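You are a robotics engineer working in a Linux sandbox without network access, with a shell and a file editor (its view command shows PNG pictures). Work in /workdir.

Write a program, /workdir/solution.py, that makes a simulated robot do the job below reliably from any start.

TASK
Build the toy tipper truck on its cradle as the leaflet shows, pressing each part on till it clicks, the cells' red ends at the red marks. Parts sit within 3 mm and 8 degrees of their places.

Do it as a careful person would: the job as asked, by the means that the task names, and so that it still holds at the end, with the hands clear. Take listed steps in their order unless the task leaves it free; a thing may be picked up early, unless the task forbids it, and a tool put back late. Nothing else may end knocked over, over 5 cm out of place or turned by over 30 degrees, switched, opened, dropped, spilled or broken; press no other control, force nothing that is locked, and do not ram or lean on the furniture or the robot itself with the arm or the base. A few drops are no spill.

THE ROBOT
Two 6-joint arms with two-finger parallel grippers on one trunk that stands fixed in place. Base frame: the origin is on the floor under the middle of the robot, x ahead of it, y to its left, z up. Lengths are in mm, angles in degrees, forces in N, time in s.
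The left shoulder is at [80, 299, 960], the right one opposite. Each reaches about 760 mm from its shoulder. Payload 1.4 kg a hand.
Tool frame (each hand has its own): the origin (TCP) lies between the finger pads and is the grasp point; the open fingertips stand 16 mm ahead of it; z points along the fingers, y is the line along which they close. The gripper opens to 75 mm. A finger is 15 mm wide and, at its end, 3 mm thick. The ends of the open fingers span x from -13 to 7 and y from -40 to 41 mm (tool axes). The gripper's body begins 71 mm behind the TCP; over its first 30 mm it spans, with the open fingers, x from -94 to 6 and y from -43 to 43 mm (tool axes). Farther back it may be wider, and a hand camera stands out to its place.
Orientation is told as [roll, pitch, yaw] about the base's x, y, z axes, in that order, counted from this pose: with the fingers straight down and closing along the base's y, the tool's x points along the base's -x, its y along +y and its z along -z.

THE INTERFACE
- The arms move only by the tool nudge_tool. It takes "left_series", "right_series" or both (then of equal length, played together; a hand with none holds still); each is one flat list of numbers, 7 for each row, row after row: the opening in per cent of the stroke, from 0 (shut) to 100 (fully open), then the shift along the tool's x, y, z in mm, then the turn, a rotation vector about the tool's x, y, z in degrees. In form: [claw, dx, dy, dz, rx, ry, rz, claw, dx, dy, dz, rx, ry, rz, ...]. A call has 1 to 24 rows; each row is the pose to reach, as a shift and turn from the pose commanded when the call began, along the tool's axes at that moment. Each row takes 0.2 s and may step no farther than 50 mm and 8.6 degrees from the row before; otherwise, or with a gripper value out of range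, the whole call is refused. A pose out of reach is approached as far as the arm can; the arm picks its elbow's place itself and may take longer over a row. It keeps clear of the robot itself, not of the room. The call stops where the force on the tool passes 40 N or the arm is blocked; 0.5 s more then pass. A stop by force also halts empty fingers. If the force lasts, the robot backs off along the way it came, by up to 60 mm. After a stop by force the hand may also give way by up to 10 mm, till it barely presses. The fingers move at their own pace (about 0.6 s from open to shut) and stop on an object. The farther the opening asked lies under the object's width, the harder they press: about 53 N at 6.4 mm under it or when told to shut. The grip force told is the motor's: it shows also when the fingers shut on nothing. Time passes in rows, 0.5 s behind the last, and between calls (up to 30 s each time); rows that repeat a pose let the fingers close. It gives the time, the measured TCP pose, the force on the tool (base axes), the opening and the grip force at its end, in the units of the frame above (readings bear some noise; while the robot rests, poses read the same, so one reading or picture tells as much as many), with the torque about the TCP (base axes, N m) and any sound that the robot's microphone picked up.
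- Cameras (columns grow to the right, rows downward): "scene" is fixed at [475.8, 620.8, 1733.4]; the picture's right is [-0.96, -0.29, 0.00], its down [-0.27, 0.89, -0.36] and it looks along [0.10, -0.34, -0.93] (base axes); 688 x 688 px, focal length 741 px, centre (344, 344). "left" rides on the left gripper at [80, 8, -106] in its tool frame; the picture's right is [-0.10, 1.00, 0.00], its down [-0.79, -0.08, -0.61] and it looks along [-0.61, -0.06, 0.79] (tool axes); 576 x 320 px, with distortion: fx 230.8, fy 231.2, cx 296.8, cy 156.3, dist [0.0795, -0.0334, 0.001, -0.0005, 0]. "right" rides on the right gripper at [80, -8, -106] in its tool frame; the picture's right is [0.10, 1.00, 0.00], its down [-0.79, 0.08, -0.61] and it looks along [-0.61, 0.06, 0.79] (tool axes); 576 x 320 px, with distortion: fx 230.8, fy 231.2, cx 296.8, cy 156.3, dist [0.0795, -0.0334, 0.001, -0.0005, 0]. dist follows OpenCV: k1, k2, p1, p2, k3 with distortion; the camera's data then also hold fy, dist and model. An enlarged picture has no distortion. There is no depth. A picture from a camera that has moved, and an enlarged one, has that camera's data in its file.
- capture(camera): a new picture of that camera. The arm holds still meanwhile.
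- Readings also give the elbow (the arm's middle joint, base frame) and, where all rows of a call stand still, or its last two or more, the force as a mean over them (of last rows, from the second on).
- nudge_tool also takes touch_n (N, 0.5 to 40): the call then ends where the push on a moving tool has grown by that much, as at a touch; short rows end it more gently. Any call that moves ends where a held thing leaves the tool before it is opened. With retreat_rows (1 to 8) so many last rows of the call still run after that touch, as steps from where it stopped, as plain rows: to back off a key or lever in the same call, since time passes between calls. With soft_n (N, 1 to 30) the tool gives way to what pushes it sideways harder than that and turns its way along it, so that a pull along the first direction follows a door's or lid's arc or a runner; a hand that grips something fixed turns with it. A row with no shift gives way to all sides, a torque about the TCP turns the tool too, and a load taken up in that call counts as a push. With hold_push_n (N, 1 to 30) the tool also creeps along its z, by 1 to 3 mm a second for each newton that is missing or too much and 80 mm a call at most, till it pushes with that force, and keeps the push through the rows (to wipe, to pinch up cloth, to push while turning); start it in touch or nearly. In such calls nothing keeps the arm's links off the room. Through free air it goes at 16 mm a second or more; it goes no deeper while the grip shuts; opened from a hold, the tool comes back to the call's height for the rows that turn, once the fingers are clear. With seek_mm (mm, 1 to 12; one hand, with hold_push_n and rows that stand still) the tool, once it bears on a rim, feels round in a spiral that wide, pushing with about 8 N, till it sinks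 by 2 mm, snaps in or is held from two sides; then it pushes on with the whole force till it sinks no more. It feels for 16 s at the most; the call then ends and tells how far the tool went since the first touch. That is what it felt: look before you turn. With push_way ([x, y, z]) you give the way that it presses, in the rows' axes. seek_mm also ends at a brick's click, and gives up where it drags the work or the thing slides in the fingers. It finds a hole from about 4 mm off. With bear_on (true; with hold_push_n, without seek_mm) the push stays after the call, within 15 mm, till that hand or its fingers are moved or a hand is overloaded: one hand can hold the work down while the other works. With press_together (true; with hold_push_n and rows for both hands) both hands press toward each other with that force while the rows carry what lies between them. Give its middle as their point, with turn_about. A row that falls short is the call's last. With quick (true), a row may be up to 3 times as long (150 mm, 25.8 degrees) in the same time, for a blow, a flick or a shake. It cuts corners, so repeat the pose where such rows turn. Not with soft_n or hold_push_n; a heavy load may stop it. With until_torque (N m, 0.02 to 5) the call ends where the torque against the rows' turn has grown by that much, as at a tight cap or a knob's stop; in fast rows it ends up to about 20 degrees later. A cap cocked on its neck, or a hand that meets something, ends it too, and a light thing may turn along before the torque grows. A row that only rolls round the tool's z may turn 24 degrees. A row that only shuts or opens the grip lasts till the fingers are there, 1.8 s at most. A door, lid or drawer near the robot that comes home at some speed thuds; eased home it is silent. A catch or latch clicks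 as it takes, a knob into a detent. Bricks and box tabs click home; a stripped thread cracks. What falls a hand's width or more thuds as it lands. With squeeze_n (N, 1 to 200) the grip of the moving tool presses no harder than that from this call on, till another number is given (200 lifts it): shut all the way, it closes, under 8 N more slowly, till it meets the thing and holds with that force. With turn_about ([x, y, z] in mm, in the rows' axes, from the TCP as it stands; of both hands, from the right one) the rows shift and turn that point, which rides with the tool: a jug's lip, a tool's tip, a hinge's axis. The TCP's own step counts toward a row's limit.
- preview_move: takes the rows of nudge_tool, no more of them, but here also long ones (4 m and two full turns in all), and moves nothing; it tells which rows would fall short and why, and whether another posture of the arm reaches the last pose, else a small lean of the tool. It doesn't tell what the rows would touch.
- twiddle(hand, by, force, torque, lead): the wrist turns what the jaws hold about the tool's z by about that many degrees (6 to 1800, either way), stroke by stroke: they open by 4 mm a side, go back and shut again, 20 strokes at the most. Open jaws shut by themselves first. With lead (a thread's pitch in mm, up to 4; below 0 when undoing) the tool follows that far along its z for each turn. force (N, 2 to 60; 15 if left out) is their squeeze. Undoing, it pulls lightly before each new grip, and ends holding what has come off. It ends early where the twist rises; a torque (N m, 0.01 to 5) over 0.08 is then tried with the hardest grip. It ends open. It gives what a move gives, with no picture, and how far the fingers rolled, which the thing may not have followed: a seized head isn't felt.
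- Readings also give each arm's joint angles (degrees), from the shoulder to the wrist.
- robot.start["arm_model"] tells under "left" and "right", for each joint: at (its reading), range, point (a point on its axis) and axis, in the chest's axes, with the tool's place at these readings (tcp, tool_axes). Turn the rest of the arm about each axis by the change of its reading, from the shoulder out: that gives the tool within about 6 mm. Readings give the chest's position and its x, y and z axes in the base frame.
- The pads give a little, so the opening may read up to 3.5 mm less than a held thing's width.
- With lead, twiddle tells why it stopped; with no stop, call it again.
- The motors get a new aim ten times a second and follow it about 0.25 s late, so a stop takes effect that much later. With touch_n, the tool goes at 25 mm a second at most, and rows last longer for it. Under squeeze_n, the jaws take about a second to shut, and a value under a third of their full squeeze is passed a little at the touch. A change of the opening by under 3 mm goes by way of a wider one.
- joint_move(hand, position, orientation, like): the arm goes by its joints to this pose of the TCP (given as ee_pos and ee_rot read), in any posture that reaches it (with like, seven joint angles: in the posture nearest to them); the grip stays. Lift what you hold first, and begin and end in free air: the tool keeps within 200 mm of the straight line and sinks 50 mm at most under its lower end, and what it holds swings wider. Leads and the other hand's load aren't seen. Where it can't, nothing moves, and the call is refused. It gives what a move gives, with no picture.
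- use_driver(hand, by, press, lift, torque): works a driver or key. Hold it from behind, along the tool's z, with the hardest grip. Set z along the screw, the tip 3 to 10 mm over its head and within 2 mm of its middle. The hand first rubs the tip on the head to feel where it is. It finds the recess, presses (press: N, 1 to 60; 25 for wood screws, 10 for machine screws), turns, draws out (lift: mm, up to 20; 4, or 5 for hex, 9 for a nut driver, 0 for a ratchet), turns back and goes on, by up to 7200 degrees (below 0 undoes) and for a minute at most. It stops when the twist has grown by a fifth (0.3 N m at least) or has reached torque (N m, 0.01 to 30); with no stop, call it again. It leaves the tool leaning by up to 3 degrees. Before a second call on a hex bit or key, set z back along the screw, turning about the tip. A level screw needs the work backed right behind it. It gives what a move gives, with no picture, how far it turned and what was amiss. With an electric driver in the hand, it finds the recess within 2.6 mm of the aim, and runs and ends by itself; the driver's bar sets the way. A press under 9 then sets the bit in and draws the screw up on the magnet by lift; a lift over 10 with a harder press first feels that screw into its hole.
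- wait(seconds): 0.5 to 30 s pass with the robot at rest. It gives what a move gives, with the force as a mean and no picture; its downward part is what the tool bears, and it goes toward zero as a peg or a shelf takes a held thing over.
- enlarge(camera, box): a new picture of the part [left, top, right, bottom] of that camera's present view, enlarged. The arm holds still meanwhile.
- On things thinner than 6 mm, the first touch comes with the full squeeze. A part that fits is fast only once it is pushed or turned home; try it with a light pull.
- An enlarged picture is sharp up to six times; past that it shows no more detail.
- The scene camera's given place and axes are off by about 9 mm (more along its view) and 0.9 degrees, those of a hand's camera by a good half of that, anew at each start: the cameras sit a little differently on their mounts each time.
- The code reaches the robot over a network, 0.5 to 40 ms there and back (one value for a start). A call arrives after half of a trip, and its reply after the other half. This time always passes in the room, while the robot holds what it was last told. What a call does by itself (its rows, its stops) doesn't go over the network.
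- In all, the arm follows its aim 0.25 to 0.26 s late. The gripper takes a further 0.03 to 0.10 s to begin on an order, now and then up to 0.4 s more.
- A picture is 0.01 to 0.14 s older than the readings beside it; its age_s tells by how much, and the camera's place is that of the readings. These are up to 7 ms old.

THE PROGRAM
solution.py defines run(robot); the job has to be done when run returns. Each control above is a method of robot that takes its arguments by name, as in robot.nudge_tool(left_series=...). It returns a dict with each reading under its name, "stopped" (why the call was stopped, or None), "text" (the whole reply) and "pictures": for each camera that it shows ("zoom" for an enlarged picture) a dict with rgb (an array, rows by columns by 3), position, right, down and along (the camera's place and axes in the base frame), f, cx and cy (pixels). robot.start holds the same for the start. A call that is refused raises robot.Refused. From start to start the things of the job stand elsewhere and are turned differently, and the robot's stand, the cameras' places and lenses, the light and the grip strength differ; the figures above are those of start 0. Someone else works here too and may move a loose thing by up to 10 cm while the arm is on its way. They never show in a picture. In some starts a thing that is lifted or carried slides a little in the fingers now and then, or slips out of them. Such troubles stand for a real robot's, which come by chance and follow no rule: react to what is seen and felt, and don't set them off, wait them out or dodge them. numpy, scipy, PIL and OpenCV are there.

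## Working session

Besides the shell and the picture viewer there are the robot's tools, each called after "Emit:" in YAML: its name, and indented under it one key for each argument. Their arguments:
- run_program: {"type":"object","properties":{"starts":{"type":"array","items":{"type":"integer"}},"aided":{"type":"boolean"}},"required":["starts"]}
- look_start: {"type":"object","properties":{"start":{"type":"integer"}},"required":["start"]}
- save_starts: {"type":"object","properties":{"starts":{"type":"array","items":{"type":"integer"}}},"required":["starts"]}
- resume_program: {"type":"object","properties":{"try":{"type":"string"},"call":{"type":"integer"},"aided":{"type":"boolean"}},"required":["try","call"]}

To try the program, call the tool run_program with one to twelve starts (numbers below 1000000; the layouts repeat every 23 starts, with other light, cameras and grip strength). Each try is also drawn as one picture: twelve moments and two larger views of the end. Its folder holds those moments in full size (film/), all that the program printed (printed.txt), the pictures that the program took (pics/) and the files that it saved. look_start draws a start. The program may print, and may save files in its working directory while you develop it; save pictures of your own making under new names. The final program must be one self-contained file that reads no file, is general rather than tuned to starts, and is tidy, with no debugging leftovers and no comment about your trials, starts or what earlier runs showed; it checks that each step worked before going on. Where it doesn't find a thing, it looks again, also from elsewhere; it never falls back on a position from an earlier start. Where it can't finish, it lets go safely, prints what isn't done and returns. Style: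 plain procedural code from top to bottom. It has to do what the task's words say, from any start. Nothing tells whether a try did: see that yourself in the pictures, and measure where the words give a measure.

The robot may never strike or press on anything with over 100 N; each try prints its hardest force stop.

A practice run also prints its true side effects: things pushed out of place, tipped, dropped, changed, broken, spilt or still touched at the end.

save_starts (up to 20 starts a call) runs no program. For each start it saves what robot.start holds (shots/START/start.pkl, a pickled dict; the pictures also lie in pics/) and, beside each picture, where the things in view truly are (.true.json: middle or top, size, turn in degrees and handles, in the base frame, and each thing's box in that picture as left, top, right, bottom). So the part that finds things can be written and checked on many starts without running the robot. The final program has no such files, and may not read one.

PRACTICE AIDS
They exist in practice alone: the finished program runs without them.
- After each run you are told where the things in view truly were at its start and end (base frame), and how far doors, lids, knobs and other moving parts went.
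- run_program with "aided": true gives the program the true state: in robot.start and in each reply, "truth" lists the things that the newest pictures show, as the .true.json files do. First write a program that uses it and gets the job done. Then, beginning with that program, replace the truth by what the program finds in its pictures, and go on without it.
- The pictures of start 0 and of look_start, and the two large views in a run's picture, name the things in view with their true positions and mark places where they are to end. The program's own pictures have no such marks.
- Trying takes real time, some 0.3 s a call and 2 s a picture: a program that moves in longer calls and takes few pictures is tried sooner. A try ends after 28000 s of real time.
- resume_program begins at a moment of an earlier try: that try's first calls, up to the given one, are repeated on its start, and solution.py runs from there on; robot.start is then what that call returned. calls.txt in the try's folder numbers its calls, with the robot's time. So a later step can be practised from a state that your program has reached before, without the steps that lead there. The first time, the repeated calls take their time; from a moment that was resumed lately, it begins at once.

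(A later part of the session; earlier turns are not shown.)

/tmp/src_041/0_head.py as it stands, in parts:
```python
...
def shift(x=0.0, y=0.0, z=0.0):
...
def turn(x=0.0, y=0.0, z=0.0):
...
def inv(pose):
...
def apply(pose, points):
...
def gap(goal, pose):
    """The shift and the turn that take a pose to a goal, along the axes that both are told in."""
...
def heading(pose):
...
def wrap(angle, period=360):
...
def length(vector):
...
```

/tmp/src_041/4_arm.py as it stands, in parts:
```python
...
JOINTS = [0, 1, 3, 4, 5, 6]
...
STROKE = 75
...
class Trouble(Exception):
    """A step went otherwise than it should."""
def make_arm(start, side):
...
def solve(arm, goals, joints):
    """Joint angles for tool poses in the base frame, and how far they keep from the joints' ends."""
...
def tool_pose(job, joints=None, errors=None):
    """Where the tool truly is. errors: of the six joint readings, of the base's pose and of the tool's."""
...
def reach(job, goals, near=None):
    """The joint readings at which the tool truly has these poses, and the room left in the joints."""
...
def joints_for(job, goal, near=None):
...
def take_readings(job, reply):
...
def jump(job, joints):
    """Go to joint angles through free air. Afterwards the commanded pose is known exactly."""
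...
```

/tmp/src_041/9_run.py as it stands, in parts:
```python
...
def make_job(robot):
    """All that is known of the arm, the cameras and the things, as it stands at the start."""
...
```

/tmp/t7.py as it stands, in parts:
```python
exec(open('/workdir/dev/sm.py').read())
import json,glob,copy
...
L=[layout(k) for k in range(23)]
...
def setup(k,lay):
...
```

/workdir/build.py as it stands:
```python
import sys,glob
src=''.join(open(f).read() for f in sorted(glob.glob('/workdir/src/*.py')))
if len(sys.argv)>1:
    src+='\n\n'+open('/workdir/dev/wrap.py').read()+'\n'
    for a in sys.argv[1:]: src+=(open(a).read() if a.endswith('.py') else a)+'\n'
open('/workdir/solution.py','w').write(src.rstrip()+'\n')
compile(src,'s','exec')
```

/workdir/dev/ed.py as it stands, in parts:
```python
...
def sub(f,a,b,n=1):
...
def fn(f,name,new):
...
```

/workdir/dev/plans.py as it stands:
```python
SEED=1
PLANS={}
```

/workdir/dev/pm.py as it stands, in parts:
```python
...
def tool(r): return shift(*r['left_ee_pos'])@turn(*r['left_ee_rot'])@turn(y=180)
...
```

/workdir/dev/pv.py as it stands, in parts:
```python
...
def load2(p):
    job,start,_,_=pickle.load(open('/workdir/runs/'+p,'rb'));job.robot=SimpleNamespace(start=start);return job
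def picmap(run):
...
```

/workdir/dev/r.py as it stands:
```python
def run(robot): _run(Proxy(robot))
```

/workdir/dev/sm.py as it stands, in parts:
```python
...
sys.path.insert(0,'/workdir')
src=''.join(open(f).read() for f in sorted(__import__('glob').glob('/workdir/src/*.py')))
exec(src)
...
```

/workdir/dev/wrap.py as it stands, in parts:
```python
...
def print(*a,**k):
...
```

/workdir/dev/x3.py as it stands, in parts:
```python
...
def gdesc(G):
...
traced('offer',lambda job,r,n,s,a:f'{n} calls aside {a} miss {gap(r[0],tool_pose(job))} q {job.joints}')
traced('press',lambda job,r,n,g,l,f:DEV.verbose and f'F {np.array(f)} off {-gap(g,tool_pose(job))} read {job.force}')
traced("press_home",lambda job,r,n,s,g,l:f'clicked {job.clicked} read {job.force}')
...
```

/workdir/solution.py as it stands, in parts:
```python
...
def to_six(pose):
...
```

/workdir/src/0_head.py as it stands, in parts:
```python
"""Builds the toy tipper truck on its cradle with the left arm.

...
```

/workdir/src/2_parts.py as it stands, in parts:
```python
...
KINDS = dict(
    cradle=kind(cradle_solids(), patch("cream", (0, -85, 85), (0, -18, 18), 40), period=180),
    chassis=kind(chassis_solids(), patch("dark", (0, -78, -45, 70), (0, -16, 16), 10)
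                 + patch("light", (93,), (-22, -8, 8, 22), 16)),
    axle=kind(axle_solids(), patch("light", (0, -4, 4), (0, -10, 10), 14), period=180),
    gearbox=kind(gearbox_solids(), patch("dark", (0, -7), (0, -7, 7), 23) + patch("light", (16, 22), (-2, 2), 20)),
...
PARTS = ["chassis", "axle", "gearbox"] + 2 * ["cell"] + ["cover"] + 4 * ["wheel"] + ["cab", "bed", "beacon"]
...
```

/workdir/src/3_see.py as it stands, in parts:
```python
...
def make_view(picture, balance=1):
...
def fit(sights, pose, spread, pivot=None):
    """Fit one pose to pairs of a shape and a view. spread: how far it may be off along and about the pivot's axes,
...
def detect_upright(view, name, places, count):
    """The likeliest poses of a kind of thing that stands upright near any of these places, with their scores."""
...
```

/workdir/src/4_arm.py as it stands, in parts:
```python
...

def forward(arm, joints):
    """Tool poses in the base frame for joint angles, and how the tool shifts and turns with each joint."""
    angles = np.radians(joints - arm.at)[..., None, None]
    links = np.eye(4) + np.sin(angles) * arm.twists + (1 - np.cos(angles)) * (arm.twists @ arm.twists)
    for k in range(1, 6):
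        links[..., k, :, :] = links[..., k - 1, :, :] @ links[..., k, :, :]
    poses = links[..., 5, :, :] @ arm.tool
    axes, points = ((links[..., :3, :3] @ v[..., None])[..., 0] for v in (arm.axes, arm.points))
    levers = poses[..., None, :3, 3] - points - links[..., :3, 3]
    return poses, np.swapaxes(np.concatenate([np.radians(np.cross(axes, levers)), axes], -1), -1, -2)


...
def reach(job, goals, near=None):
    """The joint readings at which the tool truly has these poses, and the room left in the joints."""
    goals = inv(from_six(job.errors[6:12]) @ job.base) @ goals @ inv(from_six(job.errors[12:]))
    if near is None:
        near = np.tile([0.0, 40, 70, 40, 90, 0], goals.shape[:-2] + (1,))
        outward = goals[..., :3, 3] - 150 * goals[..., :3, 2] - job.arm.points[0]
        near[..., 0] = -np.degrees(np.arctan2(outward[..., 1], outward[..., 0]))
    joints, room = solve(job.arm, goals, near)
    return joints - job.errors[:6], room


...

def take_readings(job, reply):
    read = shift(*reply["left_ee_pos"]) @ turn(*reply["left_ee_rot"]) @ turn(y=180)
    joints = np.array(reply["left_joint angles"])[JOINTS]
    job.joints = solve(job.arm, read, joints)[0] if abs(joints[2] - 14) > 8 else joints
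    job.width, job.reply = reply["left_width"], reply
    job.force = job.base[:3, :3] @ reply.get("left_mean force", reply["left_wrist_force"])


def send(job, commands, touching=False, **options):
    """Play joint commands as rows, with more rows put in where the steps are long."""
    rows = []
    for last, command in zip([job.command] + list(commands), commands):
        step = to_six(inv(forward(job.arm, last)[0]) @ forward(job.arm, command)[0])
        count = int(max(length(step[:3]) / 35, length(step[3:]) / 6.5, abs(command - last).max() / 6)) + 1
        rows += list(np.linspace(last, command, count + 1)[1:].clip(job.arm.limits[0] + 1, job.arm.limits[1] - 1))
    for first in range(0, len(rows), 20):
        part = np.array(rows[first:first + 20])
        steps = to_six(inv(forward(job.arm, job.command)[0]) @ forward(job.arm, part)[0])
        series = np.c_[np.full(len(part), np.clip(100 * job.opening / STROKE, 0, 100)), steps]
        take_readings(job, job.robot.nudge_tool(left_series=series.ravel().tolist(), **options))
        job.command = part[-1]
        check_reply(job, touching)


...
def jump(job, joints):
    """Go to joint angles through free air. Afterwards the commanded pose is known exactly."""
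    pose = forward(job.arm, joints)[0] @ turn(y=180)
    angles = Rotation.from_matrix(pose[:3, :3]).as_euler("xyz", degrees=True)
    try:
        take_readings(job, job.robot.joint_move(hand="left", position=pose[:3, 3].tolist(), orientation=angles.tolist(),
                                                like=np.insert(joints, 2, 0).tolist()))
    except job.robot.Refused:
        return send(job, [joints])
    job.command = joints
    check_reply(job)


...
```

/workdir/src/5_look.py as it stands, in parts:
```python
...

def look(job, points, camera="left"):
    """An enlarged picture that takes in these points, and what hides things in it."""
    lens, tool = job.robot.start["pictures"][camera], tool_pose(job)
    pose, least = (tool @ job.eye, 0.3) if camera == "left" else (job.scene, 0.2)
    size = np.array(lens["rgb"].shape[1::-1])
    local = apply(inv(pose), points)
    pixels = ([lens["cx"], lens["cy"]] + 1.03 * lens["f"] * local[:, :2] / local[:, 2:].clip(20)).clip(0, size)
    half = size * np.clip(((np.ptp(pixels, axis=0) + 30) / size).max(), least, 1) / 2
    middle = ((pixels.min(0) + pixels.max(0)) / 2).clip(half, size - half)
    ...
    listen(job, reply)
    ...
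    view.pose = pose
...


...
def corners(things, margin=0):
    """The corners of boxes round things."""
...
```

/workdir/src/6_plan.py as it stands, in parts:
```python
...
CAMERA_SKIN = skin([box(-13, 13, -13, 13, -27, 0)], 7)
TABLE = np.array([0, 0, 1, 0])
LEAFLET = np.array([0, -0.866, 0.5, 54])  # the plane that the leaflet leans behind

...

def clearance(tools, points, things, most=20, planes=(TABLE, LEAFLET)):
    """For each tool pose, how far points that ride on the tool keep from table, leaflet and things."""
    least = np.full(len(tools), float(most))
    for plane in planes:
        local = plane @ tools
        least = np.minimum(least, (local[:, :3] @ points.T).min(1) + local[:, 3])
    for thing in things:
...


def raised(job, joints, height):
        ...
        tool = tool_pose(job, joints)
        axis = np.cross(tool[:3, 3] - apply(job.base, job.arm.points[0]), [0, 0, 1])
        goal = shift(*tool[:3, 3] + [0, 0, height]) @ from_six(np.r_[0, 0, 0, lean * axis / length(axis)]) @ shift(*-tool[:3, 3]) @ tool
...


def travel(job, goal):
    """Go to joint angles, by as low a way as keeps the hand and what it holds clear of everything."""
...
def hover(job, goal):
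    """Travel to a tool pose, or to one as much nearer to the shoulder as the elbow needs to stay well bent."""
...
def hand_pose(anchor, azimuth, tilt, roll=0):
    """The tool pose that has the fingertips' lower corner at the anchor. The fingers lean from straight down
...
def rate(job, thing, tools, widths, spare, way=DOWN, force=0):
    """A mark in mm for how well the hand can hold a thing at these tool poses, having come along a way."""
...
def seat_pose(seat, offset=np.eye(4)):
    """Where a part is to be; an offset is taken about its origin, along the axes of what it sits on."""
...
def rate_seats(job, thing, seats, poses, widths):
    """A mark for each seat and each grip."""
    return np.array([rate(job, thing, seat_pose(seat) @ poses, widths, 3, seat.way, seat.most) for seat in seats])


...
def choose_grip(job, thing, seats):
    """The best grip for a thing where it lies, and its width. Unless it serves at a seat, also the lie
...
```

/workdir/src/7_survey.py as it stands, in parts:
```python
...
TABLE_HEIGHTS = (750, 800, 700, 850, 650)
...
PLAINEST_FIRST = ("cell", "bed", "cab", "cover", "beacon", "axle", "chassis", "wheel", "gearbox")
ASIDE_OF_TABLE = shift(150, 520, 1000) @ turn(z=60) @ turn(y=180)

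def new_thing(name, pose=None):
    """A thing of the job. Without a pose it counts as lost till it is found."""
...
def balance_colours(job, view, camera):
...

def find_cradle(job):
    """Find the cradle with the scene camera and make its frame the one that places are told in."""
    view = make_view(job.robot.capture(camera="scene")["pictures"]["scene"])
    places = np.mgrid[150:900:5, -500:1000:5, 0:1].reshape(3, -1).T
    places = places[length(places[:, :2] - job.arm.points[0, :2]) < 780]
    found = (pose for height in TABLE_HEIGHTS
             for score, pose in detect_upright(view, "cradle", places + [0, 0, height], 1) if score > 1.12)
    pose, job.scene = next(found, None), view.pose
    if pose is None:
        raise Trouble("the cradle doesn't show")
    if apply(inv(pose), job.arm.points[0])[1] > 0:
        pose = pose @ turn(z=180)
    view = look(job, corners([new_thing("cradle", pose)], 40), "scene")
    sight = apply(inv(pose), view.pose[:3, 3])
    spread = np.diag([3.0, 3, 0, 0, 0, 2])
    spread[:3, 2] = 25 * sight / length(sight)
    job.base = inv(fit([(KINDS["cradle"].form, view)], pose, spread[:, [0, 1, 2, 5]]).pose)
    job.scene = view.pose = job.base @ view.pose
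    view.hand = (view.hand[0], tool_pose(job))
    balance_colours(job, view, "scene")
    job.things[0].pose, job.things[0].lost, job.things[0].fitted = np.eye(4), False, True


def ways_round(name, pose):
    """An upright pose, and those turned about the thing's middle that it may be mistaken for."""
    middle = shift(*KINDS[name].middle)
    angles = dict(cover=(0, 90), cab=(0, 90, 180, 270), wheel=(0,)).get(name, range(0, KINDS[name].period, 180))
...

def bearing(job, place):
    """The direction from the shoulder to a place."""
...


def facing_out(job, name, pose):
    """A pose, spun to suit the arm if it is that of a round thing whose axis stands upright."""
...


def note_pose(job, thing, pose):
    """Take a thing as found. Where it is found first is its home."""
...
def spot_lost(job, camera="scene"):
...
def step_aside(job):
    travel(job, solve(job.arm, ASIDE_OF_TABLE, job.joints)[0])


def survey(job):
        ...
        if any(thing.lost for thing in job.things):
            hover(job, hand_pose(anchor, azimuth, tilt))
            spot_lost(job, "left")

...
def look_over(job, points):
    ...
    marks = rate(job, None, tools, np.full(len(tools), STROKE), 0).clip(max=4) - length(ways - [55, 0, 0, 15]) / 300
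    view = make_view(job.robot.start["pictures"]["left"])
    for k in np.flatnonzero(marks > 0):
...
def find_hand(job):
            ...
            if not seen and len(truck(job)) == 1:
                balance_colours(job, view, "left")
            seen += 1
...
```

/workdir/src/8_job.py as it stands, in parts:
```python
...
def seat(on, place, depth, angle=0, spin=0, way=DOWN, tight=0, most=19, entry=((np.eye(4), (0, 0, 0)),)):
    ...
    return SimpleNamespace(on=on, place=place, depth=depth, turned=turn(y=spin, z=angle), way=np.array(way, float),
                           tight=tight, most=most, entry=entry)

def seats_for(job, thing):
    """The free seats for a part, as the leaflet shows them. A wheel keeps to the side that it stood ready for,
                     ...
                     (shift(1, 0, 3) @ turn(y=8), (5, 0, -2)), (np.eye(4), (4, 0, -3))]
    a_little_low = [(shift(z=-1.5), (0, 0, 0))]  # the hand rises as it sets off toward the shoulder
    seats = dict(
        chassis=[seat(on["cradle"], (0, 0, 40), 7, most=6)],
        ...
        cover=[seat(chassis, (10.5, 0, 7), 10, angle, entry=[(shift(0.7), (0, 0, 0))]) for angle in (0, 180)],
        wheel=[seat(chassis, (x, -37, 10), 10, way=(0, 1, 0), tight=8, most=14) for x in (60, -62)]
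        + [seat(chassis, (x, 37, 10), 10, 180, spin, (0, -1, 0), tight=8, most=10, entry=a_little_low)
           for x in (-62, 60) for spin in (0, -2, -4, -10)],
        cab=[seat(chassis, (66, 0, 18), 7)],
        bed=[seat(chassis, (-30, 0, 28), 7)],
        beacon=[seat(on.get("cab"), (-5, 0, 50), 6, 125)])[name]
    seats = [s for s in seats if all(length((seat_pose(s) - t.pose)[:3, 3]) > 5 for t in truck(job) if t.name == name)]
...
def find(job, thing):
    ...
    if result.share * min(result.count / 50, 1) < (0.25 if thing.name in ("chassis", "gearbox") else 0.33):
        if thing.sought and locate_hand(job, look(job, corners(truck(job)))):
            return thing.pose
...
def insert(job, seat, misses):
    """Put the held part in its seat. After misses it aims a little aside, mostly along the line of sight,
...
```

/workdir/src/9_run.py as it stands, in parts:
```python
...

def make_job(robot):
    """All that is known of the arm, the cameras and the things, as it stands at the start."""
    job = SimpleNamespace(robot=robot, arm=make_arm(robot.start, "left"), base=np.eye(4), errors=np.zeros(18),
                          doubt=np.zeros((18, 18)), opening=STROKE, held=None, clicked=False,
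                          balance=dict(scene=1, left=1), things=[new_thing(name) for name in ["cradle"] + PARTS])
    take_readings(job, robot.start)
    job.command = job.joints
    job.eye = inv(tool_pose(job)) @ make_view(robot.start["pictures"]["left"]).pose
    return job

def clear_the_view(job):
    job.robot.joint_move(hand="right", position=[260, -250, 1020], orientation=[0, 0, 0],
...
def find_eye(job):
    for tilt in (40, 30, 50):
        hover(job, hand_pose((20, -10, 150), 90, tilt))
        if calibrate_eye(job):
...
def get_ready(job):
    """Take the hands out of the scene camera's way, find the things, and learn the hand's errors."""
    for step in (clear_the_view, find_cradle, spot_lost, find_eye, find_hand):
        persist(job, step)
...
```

```bash
cd /workdir; python3 - <<'E'
import sys;sys.path.insert(0,'/workdir/dev')
from ed import *
sub('0_head.py','on its cradle with the left arm.','on its cradle, with the arm that is nearer to it.')
fn('4_arm.py','take_readings','''def take_readings(job, reply):
    told = {key[len(job.side) + 1:]: value for key, value in reply.items() if key.startswith(job.side + "_")}
    read = shift(*told["ee_pos"]) @ turn(*told["ee_rot"]) @ turn(y=180)
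    joints = np.array(told["joint angles"])[JOINTS]
    job.joints = solve(job.arm, read, joints)[0] if abs(joints[2] - 14) > 8 else joints
    job.width, job.reply = told["width"], reply
''')
sub('4_arm.py','job.robot.nudge_tool(left_series=series.ravel().tolist(), **options)','job.robot.nudge_tool(**{job.side + "_series": series.ravel().tolist()}, **options)')
sub('4_arm.py','''        take_readings(job, job.robot.joint_move(hand="left", position=pose[:3, 3].tolist(), orientation=angles.tolist(),
                                                like=np.insert(joints, 2, 0).tolist()))''','''        take_readings(job, job.robot.joint_move(hand=job.side, position=pose[:3, 3].tolist(),
                                                orientation=angles.tolist(), like=np.insert(joints, 2, 0).tolist()))''')
sub('4_arm.py','near[..., 0] = -np.degrees(np.arctan2(outward[..., 1], outward[..., 0]))','near[..., 0] = job.arm.axes[0, 2] * np.degrees(np.arctan2(outward[..., 1], outward[..., 0]))')
sub('4_arm.py','''def forward(arm, joints):''','''def use_arm(job, side):
    """Work with this arm from now on. How its camera sits on the hand is taken from the start's readings."""
    job.side, job.arm = side, make_arm(job.robot.start, side)
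    take_readings(job, job.robot.start)
    job.eye = inv(forward(job.arm, job.joints)[0]) @ make_view(job.robot.start["pictures"][side]).pose
    job.command = job.joints


def shoulder(job):
    return apply(job.base, job.arm.points[0])


def forward(arm, joints):''')
import re,glob
for f in glob.glob('/workdir/src/*.py'):
    s=open(f).read()
    s=s.replace('apply(job.base, job.arm.points[0])','shoulder(job)').replace('''def shoulder(job):
    return shoulder(job)''','''def shoulder(job):
    return apply(job.base, job.arm.points[0])''')
    open(f,'w').write(s)
sub('5_look.py','''def look(job, points, camera="left"):''','''def look(job, points, camera=None):''')
sub('5_look.py','''    """An enlarged picture that takes in these points, and what hides things in it."""
''','''    """An enlarged picture (by the hand's camera, unless another is named) that takes in these points."""
    camera = camera or job.side
''')
sub('5_look.py','''(tool @ job.eye, 0.3) if camera == "left" else (job.scene, 0.2)''','''(job.scene, 0.2) if camera == "scene" else (tool @ job.eye, 0.3)''')
sub('6_plan.py','''TABLE = np.array([0, 0, 1, 0])
LEAFLET = np.array([0, -0.866, 0.5, 54])  # the plane that the leaflet leans behind''','''TABLE = np.array([(0, 0, 1, 0)])
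LEAFLET = np.array([(0, -0.866, 0.5, 54), (1, 0, 0, -225)])  # it leans behind one plane and ends at the other''')
sub('6_plan.py','''def clearance(tools, points, things, most=20, planes=(TABLE, LEAFLET)):''','''def clearance(tools, points, things, most=20, fixed=(TABLE, LEAFLET)):''')
sub('6_plan.py','''    for plane in planes:
        local = plane @ tools
        least = np.minimum(least, (local[:, :3] @ points.T).min(1) + local[:, 3])''','''    for planes in fixed:
        local = planes @ tools
        least = np.minimum(least, ((local[..., :3] @ points.T).min(2) + local[..., 3]).max(1))''')
sub('7_survey.py','''ASIDE_OF_TABLE = shift(150, 520, 1000) @ turn(z=60) @ turn(y=180)''','''FOLDED_OUTWARD = np.array([-67.0, 4, 97, 79, 90, 0])''')
sub('7_survey.py','travel(job, solve(job.arm, ASIDE_OF_TABLE, job.joints)[0])','travel(job, FOLDED_OUTWARD)')
sub('7_survey.py','spot_lost(job, "left")','spot_lost(job, job.side)')
sub('7_survey.py','["pictures"]["left"]','["pictures"][job.side]')
sub('7_survey.py','balance_colours(job, view, "left")','balance_colours(job, view, job.side)')
fn('7_survey.py','find_cradle','''def find_cradle(job):
    """Find the cradle with the scene camera, which faces the leaflet. Make its frame the one that places
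    are told in, and choose the arm."""
    view = make_view(job.robot.capture(camera="scene")["pictures"]["scene"])
    places = np.mgrid[150:900:5, -1000:1001:5, 0:1].reshape(3, -1).T
    places = places[length(abs(places[:, :2]) - abs(job.arm.points[0, :2])) < 780]
    found = (pose for height in TABLE_HEIGHTS
             for score, pose in detect_upright(view, "cradle", places + [0, 0, height], 1) if score > 1.12)
    pose, job.scene = next(found, None), view.pose
    if pose is None:
        raise Trouble("the cradle doesn't show")
    if apply(inv(pose), view.pose[:3, 3])[1] > 0:
        pose = pose @ turn(z=180)
    use_arm(job, "left" if pose[1, 3] > 0 else "right")
    take_readings(job, job.robot.wait(seconds=0.5))
    view = look(job, corners([new_thing("cradle", pose)], 40), "scene")
    sight = apply(inv(pose), view.pose[:3, 3])
    spread = np.diag([3.0, 3, 0, 0, 0, 2])
    spread[:3, 2] = 25 * sight / length(sight)
    job.base = inv(fit([(KINDS["cradle"].form, view)], pose, spread[:, [0, 1, 2, 5]]).pose)
    job.scene = view.pose = job.base @ view.pose
    view.hand = (view.hand[0], tool_pose(job))
    balance_colours(job, view, "scene")
    job.things[0].pose, job.things[0].lost, job.things[0].fitted = np.eye(4), False, True
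    jump(job, job.joints)
''')
fn('9_run.py','make_job','''def make_job(robot):
    """All that is known of the arm, the cameras and the things, as it stands at the start."""
    job = SimpleNamespace(robot=robot, base=np.eye(4), errors=np.zeros(18), doubt=np.zeros((18, 18)), opening=STROKE,
                          held=None, clicked=False, balance=dict(scene=1, left=1, right=1),
                          things=[new_thing(name) for name in ["cradle"] + PARTS])
    use_arm(job, "left")
    return job
''')
fn('9_run.py','clear_the_view','''def draw_back(job):
    for side, y in (("right", -250), ("left", 250)):
        take_readings(job, job.robot.joint_move(hand=side, position=[260, y, 1020], orientation=[0, 0, 0],
                                                like=job.robot.start[side + "_joint angles"]))
    jump(job, job.joints)
''')
sub('9_run.py','(clear_the_view, find_cradle, spot_lost, find_eye, find_hand)','(draw_back, find_cradle, step_aside, spot_lost, find_eye, find_hand)')
sub('8_job.py','''    a_little_low = [(shift(z=-1.5), (0, 0, 0))]  # the hand rises as it sets off toward the shoulder
''','''    toward = shoulder(job)[:2] / length(shoulder(job)[:2])
    a_little_low = [(shift(z=1.8 * min(toward[1], 0)), (0, 0, 0))]  # the hand rises as it sets off toward the shoulder
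''')
sub('8_job.py','''(-5, 0, 50), 6, 125)''','''(-5, 0, 50), 6, bearing(job, np.zeros(3)))''')
sub('8_job.py','''        if thing.sought and locate_hand''','''        if (thing.sought or result.count < 15) and locate_hand''')
E
grep -n "job.force\|\.force" src/*.py | head; sed -i 's/ read {job.force}//g' dev/x3.py; grep -n "force" dev/x3.py | cut -c1-100
cat >> dev/sm.py <<'E'
_load=load
def load(p):
    job=_load(p)
    if not hasattr(job,'side'): job.side='left'
    return job
E
sed -i 's/job.robot=SimpleNamespace(start=start);return job/job.robot=SimpleNamespace(start=start);job.side=getattr(job,"side","left");return job/' dev/pv.py
cat > /tmp/r1.py <<'E'
exec(open('/tmp/t7.py').read().split("if __name__")[0])
st=pickle.load(open('/workdir/shots/14/start.pkl','rb'))
def right_job():
    job=setup(15,L[14]);job.robot=SimpleNamespace(start=st);job.errors=np.zeros(18);job.base=inv(shift(550,-300,748)@turn(z=180));use_arm(job,'right')
    for t in job.things:
        if t.name=='beacon': note_pose(job,t,t.pose)
    return job
if __name__=='__main__':
  for job in (setup(15,L[15]),right_job()):
    print(job.side,shoulder(job),forward(job.arm,FOLDED_OUTWARD)[0][:3,3])
    for a in [((20,-10,150),90,40),((20,-10,150),90,30),((20,-10,150),90,50),((40, -80, 150), 115, 15), ((40, -30, 100), 75, 40),((0, -10, 110), 110, 25), ((-15, -5, 110), 180, 35),((30, -190, 130), 110, 5), ((-110, -130, 130), 150, 25), ((200, -130, 130), 90, 0)]:
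        print(a,*reach(job,hand_pose(*a)))
    for n in PARTS:
        t=min([t for t in job.things if t.name==n and not t.fitted],key=lambda t:t.pose[:2,3]@[1,.7]);seats=seats_for(job,t)
        g,w,lie=choose_grip(job,t,seats);tool=t.pose@g;q,room=reach(job,tool)
        m=rate_seats(job,t,seats,g[None],np.array([w]))[:,0];s=seats[m.argmax()];q2,r2=reach(job,seat_pose(s)@g)
        print(n,t.pose[:2,3].round(),round(heading(t.pose)),lie,gdesc(g),q,f'{rate(job,t,tool[None],np.array([w]),8)[0]:.1f} | seat {m.max():.1f}',s.place,q2)
        t.pose=seat_pose(s);t.fitted=True
E
python3 /tmp/r1.py
```

```text
left [ 288.5 -496.6  182.4] [156.2 526.9 995.2]
((20, -10, 150), 90, 40) [  8.8  38.9  73.3  35.1  66.7 -30.7] 52.10221006523686
((20, -10, 150), 90, 30) [ 10.9  48.3  53.4  54.1  72.8 -31.8] 32.13238492642131
((20, -10, 150), 90, 50) [  6.6  33.   88.4  17.   60.5 -28.3] 50.70375712018939
((40, -80, 150), 115, 15) [11.3 43.1 60.1 63.1 87.  -9.8] 27.022554623729405
((40, -30, 100), 75, 40) [  7.5  40.4  81.4  32.8  58.5 -46.5] 48.660085174784314
((0, -10, 110), 110, 25) [ 11.2  55.6  48.2  53.   83.4 -13.9] 26.98975695999635
((-15, -5, 110), 180, 35) [ 16.7  61.4  38.4  62.2 119.7  55.1] 17.185562211403962
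((30, -190, 130), 110, 5) [  2.9  34.4  79.2  62.8  87.6 -23.5] 27.279664324071888
((-110, -130, 130), 150, 25) [-4.6 49.5 54.8 51.9 93.6  8.1] 33.599917016498864
((200, -130, 130), 90, 0) [ 30.4  31.2  85.   64.8  89.5 -16.1] 25.34189281056303
chassis [  0. -87.] -2 None N [50. -0.  8.] az 180 tilt 34 yz 0.00 [ 18.4  43.   97.7  21.9 118.8  55.1] 7.0 | seat 3.1 (0, 0, 40) [ 23.2  57.2  60.   49.1 120.7  62.5]
axle [  58. -164.] 66 None N [-6.   0.   8.5] az -0 tilt 28 yz 0.00 [  0.2  35.6 109.1  26.1  63.4 -67.9] 8.0 | seat 1.2 (60, 0, 3) [ 22.8  58.   56.3  54.9 115.3  63.6]
gearbox [ -35. -181.] 105 (0, 0) N [-6.   0.  12.5] az -0 tilt 20 yz 0.00 [ -5.8  42.7  94.1  28.   77.7 -35.5] 6.6 | seat -99.0 (-62, 0, 3) [   4.5   30.8  104.1  389.6   66.6 -132.4]
cell [ 173. -162.] 0 None N [ 5.  -0.  -3.5] az 180 tilt 28 yz 0.00 [ 30.   26.5 124.8  21.4 116.6  71.6] 3.5 | seat 2.1 (10.5, -10.6, 16) [ 17.2  61.1  50.3  55.2 114.   57.6]
cell [ 173. -123.] 0 (0, 0) N [ 5.  -0.  -3.5] az 180 tilt 20 yz 0.00 [ 27.7  33.2 111.7  29.6 108.7  70.2] 3.5 | seat -99.0 (10.5, 10.6, 16) [  11.3   17.7  134.4  358.9   68.2 -124.5]
cover [-185. -159.] 23 None N [ 6. -0.  9.] az 180 tilt 46 yz 0.00 [ -2.8  65.3  58.4  33.  130.1  54.6] 3.1 | seat 3.7 (10.5, 0, 7) [ 23.4  55.6  65.8  37.9 131.3  58.5]
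wheel [189. -41.] 0 None N [-0. -4. -5.] az 90 tilt 36 yz 0.00 [ 27.6  31.9 117.4  -2.9  79.  -15.3] 8.0 | seat 3.4 (60, -37, 10) [ 11.5  39.4  96.4  14.3  70.1 -29.6]
wheel [188.  19.] -179 None N [ 0.  -5.5 -5. ] az -90 tilt 48 yz 0.00 [ 29.1  39.6 112.  -17.5  77.7 -11.4] 8.0 | seat 1.5 (-62, 37, 10) [  4.2  64.3  55.2  21.   61.1 -32.4]
wheel [269. -41.] 0 None N [-0. -4. -5.] az 90 tilt 36 yz 0.00 [ 39.8  29.2 122.5  -6.6  86.1  -5.3] 8.0 | seat 3.6 (-62, -37, 10) [  0.2  57.1  62.8  34.3  64.7 -40.2]
wheel [268.  19.] -179 None N [ 0. -3. -5.] az -90 tilt 28 yz 0.00 [41.  44.  91.5 17.5 87.8 -3.8] 6.4 | seat 2.2 (60, 37, 10) [ 21.   55.6  64.9  31.2  86.2 -27. ]
cab [-182.  -57.] -18 None N [ 4. -0. 30.] az 180 tilt 46 yz 0.00 [ -0.2  64.4  58.3  15.3 107.9  18.1] 3.1 | seat 3.9 (66, 0, 18) [ 29.2  49.8  68.4  46.  133.3  66. ]
bed [-244.   25.] 4 (0, 0) N [57.8 -6.  33. ] az 102 tilt 64 yz 0.00 [ -6.1  75.9  47.   -0.8  57.6 -18.2] 2.0 | seat 2.2 (-30, 0, 28) [  8.2  33.4 114.5 -28.4  66.6 -12.4]
beacon [-274.  -52.] 142 (0, 0) N [-3.  0.  6.] az -0 tilt 56 yz 0.00 [-9.1 83.7 31.8 10.1 86.8 -2.4] 0.5 | seat 6.1 (-5, 0, 50) [ 18.8  27.4 112.7 -14.6  92.1   1.2]
right [490.    0.1 171.2] [ 156.2 -526.9  995.3]
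((20, -10, 150), 90, 40) [ 10.7  56.6  38.6  93.7 129.2 103.8] -5.670355174297271
((20, -10, 150), 90, 30) [  7.   52.3  43.9  87.8 119.8  98. ] 0.1829636208792067
((20, -10, 150), 90, 50) [ 14.   64.3  28.  103.8 138.  111.2] -15.839060287783283
((40, -80, 150), 115, 15) [  9.9  43.1  58.8  74.1 104.5  74.4] 13.925293195987393
((40, -30, 100), 75, 40) [ 12.7  63.9  36.9 100.5 124.7 124.4] -12.490254907992309
((0, -10, 110), 110, 25) [  4.7  49.3  57.7  66.  114.1  73.2] 22.007905631026347
((-15, -5, 110), 180, 35) [ 0.7 32.6 91.  21.4 90.4  0.5] 66.61839542913732
((30, -190, 130), 110, 5) [18.5 60.5 32.3 87.  95.  88.5] 0.9575070406754094
((-110, -130, 130), 150, 25) [ 14.4  29.1  94.  377.6 107.7  41.2] -99.0
((200, -130, 130), 90, 0) [ 15.3   9.5 114.2  56.3  90.  105.3] 12.652725889749547
chassis [  6. -81.] -5 None N [50. -0.  8.] az 180 tilt 26 yz 0.00 [ 12.5  38.  104.9  12.2  97.6  15.8] 7.7 | seat 7.6 (0, 0, 40) [  0.   32.1 104.1  17.8  90.    0. ]
axle [  69. -190.] 100 None N [ 6.  -0.   8.5] az 180 tilt 28 yz 0.00 [ 18.5  50.   80.9  44.6  62.3 -80.4] 5.3 | seat 1.2 (60, 0, 3) [  0.   27.5 111.3  13.2  90.    0. ]
gearbox [ -29. -210.] 76 None N [-1.   0.  12.5] az 180 tilt 40 yz 0.00 [ 15.1  61.6  61.8  34.4  55.8 -54. ] 3.4 | seat 5.9 (-62, 0, 3) [ 0.  44.1 87.4  8.5 90.   0. ]
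cell [ 173. -162.] 0 None N [ 5.  -0.  -3.5] az 180 tilt 24 yz 0.00 [ 29.7  24.8 126.7   7.3 101.6  27.4] 3.5 | seat 2.1 (10.5, -10.6, 16) [ 1.4 39.7 89.4 26.9 90.6  1.3]
cell [ 173. -123.] 0 (0, 0) N [ 5.  -0.  -3.5] az 180 tilt 24 yz 0.00 [ 23.5  22.  131.5   4.3  99.3  21.6] 3.5 | seat -99.0 (10.5, 10.6, 16) [  1.1  15.2 166.4 319.5  96.4 177.8]
cover [-149. -180.] 10 None N [ 6. -0.  9.] az 180 tilt 50 yz 0.00 [16.9 67.4 59.9  2.9 95.3  4.5] 3.3 | seat 4.4 (10.5, 0, 7) [  0.   27.2 124.5 -21.8  90.    0. ]
wheel [189. -41.] 0 None N [-0. -4. -5.] az 90 tilt 36 yz 0.00 [ 20.3  30.  116.   48.  123.5 114.3] 3.7 | seat 3.4 (60, -37, 10) [ 14.   49.3  75.1  65.5 124.8 107.2]
wheel [188.  19.] -179 None N [ 0.  0. -5.] az -90 tilt 20 yz 0.00 [ -0.8  21.6 125.4  32.5 110.   88.4] 8.0 | seat 1.9 (-62, 37, 10) [ -2.4  63.4  46.5  59.2 109.6  87.5]
wheel [269. -41.] 0 None N [-0. -4. -5.] az 90 tilt 24 yz 0.00 [ 18.3  11.9 139.9  36.  112.7 109.7] 8.0 | seat -99.0 (-62, -37, 10) [  7.5  18.4 152.1 322.1 114.9  97.4]
wheel [268.  19.] -179 None N [ 0. -3. -5.] az -90 tilt 24 yz 0.00 [  1.5   7.8 144.9  27.5 114.   90.3] 8.0 | seat 3.4 (60, 37, 10) [ -1.6  38.9  91.3  45.1 113.9  88.2]
cab [-155.  -70.] 6 None N [ 4. -0. 30.] az 180 tilt 42 yz 0.00 [ 6.2 68.  48.8 21.2 90.2  0.2] 2.0 | seat 8.0 (66, 0, 18) [  0.   14.7 127.   -3.7  90.    0. ]
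bed [-202.   22.] 0 (0, 0) N [ 39.  -27.5  33. ] az 180 tilt 40 yz 0.00 [ 0.6 75.3 32.4 32.3 90.4  0.4] 0.2 | seat 7.8 (-30, 0, 28) [  3.9  25.6 106.6   7.8  92.5   3. ]
beacon [-222. -125.] -170 (0, 0) N [ 0. -0.  8.] az -23 tilt 56 yz 0.48 [ 7.8 83.9 33.9  4.5 90.5 35.3] 0.6 | seat 2.1 (-5, 0, 50) [ -4.3   9.3 141.7 -28.8  88.7  34.1]
```

```bash
cd /workdir; cat > /tmp/r2.py <<'E'
exec(open('/tmp/r1.py').read().split("if __name__=='__main__':\n  for")[0])
job=right_job();arm=job.arm
g=inv(job.base)@hand_pose((-110, -130, 130), 150, 25)
joints=np.array([14.,40,70,40,90,0]);weights = np.array([1, 1, 1, 3, 3, 3])
for _ in range(22):
    poses, rates = forward(arm, joints)
    miss, rates = gap(g, poses) * weights, rates * weights[:, None]
    print(joints,miss)
    step = np.linalg.solve(rates.T @ rates + 0.02 * np.eye(6), rates.T @ miss)
    joints = joints + step * min(1, 30 / abs(step).max())
    joints[2], joints[5] = joints[2].clip(18), wrap(joints[5])
print(reach(job,hand_pose((-110, -130, 130), 150, 25)))
E
python3 /tmp/r2.py
```

```text
[14. 40. 70. 40. 90.  0.] [  92.3    4.2   -9.6    2.1   15.2 -131.9]
[ 14.8  58.2  40.   54.6 103.6  26. ] [ 43.2   4.4   3.4   3.8  15.1 -47. ]
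[ 14.7  73.5  18.   72.7 105.8  33.1] [ 62.   12.9  47.7   6.8 -13.8 -25.3]
[ 14.5  86.7  18.   85.9 106.1  35.6] [152.1  37.6 153.9  21.  -89.8 -17.8]
[ 14.2  91.7  18.   96.3 106.   37.6] [ 208.7   52.8  170.7   29.3 -133.4  -10.9]
[ 14.   93.3  18.  104.9 105.9  38.7] [ 241.9   61.2  158.    35.7 -162.3   -6.7]
[ 14.   97.   18.  113.7 106.   39.2] [ 278.9   70.3  150.1   44.4 -198.6   -4.8]
[ 14.  101.9  18.  123.6 106.   39.5] [ 313.9   79.   137.2   54.7 -241.4   -3.7]
[ 14.  108.5  18.  134.7 106.   39.5] [ 343.2   86.3  119.9   67.1 -293.    -2.9]
[ 14.1 116.9  18.  147.  106.1  39.5] [ 359.7   90.4  101.8   81.6 -353.4   -2.2]
[ 14.1 126.8  18.  160.3 106.2  39.5] [ 358.2   90.    92.1   97.9 -421.1   -1.2]
[ 14.2 137.7  18.  174.2 106.2  39.5] [ 341.2   85.7  103.3  115.5 -493.4    0.2]
[ 14.2 149.3  18.  188.2 106.3  39.6] [ 320.9   80.6  144.7 -113.9  483.    -1.9]
[ 14.3 135.1  48.  177.4 106.3  39.3] [ 314.4   78.8  129.1 -109.6  468.6   -2.2]
[ 14.5 123.   78.  177.  106.6  39. ] [287.6  72.  110.3 -97.3 417.4  -2.3]
[ 14.8 109.7 108.  183.1 107.3  38.7] [255.3  63.8  95.  -81.1 350.4  -2.3]
[ 15.1  90.7 138.  197.6 108.2  38.9] [232.   58.3  80.2 -63.  276.1  -2.1]
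[ 15.1  62.9 157.8 227.6 108.7  39.6] [223.5  56.9  66.8 -47.9 212.5  -1.5]
[ 15.   41.1 159.1 257.6 108.6  39.9] [207.2  53.   53.3 -41.6 185.   -1.3]
[ 14.9  24.4 154.  287.6 108.5  40.2] [188.9  48.5  36.8 -36.2 161.4  -1.1]
[ 14.7  15.1 142.6 317.6 108.3  40.5] [166.8  43.   17.4 -30.1 134.5  -1. ]
[ 14.6  16.4 123.  347.6 108.1  40.9] [136.4  35.3   0.6 -22.5 100.5  -0.7]
(array([ 14.4,  29.1,  94. , 377.6, 107.7,  41.2]), array(-99.))
```

```bash
cd /workdir; python3 - <<'E'
import sys;sys.path.insert(0,'/workdir/dev')
from ed import *
fn('6_plan.py','hover','''def hover(job, anchor, azimuth, tilt):
    """Travel to a hand pose, or to one as much nearer to the shoulder and as much turned away from it
    as the joints need to keep well off their ends."""
    toward, aslant = shoulder(job) - anchor, wrap(bearing(job, anchor) - azimuth)
    goals = np.array([hand_pose(anchor + nearer * toward, azimuth + share * aslant, tilt)
                      for share in (0, 0.25, 0.5, 1) for nearer in np.arange(0, 0.2, 0.02)])
    travel(job, joints_for(job, goals[reach(job, goals)[1].clip(max=20).argmax()]))
''')
s=open('/workdir/src/7_survey.py').read()
i=s.index('def bearing');j=s.index('def facing_out');b=s[i:j]
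sub('7_survey.py',b,'')
sub('4_arm.py','def forward(arm, joints):',b+'def forward(arm, joints):')
sub('7_survey.py','hover(job, hand_pose(anchor, azimuth, tilt))','hover(job, anchor, azimuth, tilt)',0)
sub('9_run.py','hover(job, hand_pose((20, -10, 150), 90, tilt))','hover(job, (20, -10, 150), 90, tilt)')
sub('8_job.py','''        wheel=[seat(chassis, (x, -37, 10), 10, way=(0, 1, 0), tight=8, most=14) for x in (60, -62)]
        + [seat(chassis, (x, 37, 10), 10, 180, spin, (0, -1, 0), tight=8, most=10, entry=a_little_low)
           for x in (-62, 60) for spin in (0, -2, -4, -10)],''','''        wheel=[seat(chassis, (x, -37, 10), 10, 0, spin, (0, 1, 0), tight=8, most=14)
               for x in (60, -62) for spin in (0, 14, 24)]
        + [seat(chassis, (x, 37, 10), 10, 180, spin, (0, -1, 0), tight=8, most=10, entry=a_little_low)
           for x in (-62, 60) for spin in (0, -2, -4, -10, -20)],''')
sub('8_job.py','''                           tight=tight, most=most, entry=entry)''','''                           tight=tight, most=most, entry=entry, demerit=abs(spin) / 12 * (abs(spin) > 10))''')
sub('6_plan.py','''    return np.array([rate(job, thing, seat_pose(seat) @ poses, widths, 3, seat.way, seat.most) for seat in seats])''','''    return np.array([rate(job, thing, seat_pose(seat) @ poses, widths, 3, seat.way, seat.most) - seat.demerit
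                     for seat in seats])''')
E
sed -i 's/f.{rate(job,t,tool\[None\],np.array(\[w\]),8)\[0\]:.1f} | seat {m.max():.1f}.,s.place,q2)/f"{rate(job,t,tool[None],np.array([w]),8)[0]:.1f} | seat {m.max():.1f}",s.place,q2,m if n=="wheel" else "")/' /tmp/r1.py; python3 /tmp/r1.py | grep -E "wheel|beacon"
```

```text
wheel [189. -41.] 0 None N [-0. -4. -5.] az 90 tilt 36 yz 0.00 [ 27.6  31.9 117.4  -2.9  79.  -15.3] 8.0 | seat 3.4 (60, -37, 10) [ 11.5  39.4  96.4  14.3  70.1 -29.6] [ 3.4  2.2 -0.2]
wheel [188.  19.] -179 None N [ 0.  -5.5 -5. ] az -90 tilt 48 yz 0.00 [ 29.1  39.6 112.  -17.5  77.7 -11.4] 8.0 | seat 1.5 (-62, 37, 10) [  4.2  64.3  55.2  21.   61.1 -32.4] [ 1.1  1.5  0.9 -1.5 -4. ]
wheel [269. -41.] 0 None N [-0. -4. -5.] az 90 tilt 36 yz 0.00 [ 39.8  29.2 122.5  -6.6  86.1  -5.3] 8.0 | seat 3.6 (-62, -37, 10) [  0.2  57.1  62.8  34.3  64.7 -40.2] [3.6 2.9 1.7]
wheel [268.  19.] -179 None N [ 0. -3. -5.] az -90 tilt 28 yz 0.00 [41.  44.  91.5 17.5 87.8 -3.8] 6.4 | seat 2.2 (60, 37, 10) [ 21.   55.6  64.9  31.2  86.2 -27. ] [ 1.6  1.6  1.7  2.2 -2.1]
beacon [-274.  -52.] 142 (0, 0) N [-3.  0.  6.] az -0 tilt 56 yz 0.00 [-9.1 83.7 31.8 10.1 86.8 -2.4] 0.5 | seat 6.1 (-5, 0, 50) [ 18.8  27.4 112.7 -14.6  92.1   1.2] 
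wheel [189. -41.] 0 None N [-0. -4. -5.] az 90 tilt 36 yz 0.00 [ 20.3  30.  116.   48.  123.5 114.3] 3.7 | seat 3.4 (60, -37, 10) [ 14.   49.3  75.1  65.5 124.8 107.2] [ 3.4  2.2 -0.2]
wheel [188.  19.] -179 None N [ 0.  0. -5.] az -90 tilt 20 yz 0.00 [ -0.8  21.6 125.4  32.5 110.   88.4] 8.0 | seat 1.9 (-62, 37, 10) [ -2.4  63.4  46.5  59.2 109.6  87.5] [-99.  -99.  -99.    1.9  -1.6]
wheel [269. -41.] 0 None N [ 0. -3. -5.] az -90 tilt 20 yz 0.00 [  7.5   7.1 145.2  25.   70.2 -82.3] 8.0 | seat 2.0 (-62, -37, 10) [  2.8  57.5  58.7  48.8  70.7 -87.1] [-99.    2.   -2.4]
wheel [268.  19.] -179 None N [ 0. -3. -5.] az -90 tilt 24 yz 0.00 [  1.5   7.8 144.9  27.5 114.   90.3] 8.0 | seat 3.4 (60, 37, 10) [ -1.6  38.9  91.3  45.1 113.9  88.2] [ 3.1  3.1  3.4  3.4 -0.6]
beacon [-222. -125.] -170 (0, 0) N [ 0. -0.  8.] az -23 tilt 56 yz 0.48 [ 7.8 83.9 33.9  4.5 90.5 35.3] 0.6 | seat 2.1 (-5, 0, 50) [ -4.3   9.3 141.7 -28.8  88.7  34.1] 
```

```bash
cd /workdir; python3 build.py dev/x3.py dev/plans.py dev/f1.py dev/r.py && python3 -m pyflakes solution.py 2>/dev/null | head; rm -rf /tmp/src_042; cp -r src /tmp/src_042; cat > /tmp/dry.py <<'E'
exec(open('/workdir/dev/pv.py').read())
for k in (14,6,10,2):
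    st=pickle.load(open(f'/workdir/shots/{k}/start.pkl','rb'))
    class Done(Exception): pass
    def enlarge(**a): print(a);raise Done()
    robot=SimpleNamespace(start=st,capture=lambda **a:st,wait=lambda **a:st,enlarge=enlarge)
    job=make_job(robot);t=time.time()
    try: find_cradle(job)
    except Done: print(k,job.side,time.time()-t,to_six(job.eye))
E
python3 /tmp/dry.py
```

```text
{'camera': 'scene', 'box': [142, 75, 468, 400]}
14 right 0.9399242401123047 [  79.3   -7.8 -106.   -30.7  -27.6   81. ]
{'camera': 'scene', 'box': [157, 234, 424, 501]}
6 left 0.9458420276641846 [  79.8    8.1 -106.1  -28.5  -31.3   91.7]
{'camera': 'scene', 'box': [121, 238, 464, 580]}
10 left 0.769716739654541 [  79.5    7.7 -105.9  -28.5  -31.5   91.7]
{'camera': 'scene', 'box': [212, 88, 515, 392]}
2 left 0.9988768100738525 [  77.7    7.6 -103.   -28.5  -31.4   91.8]
```

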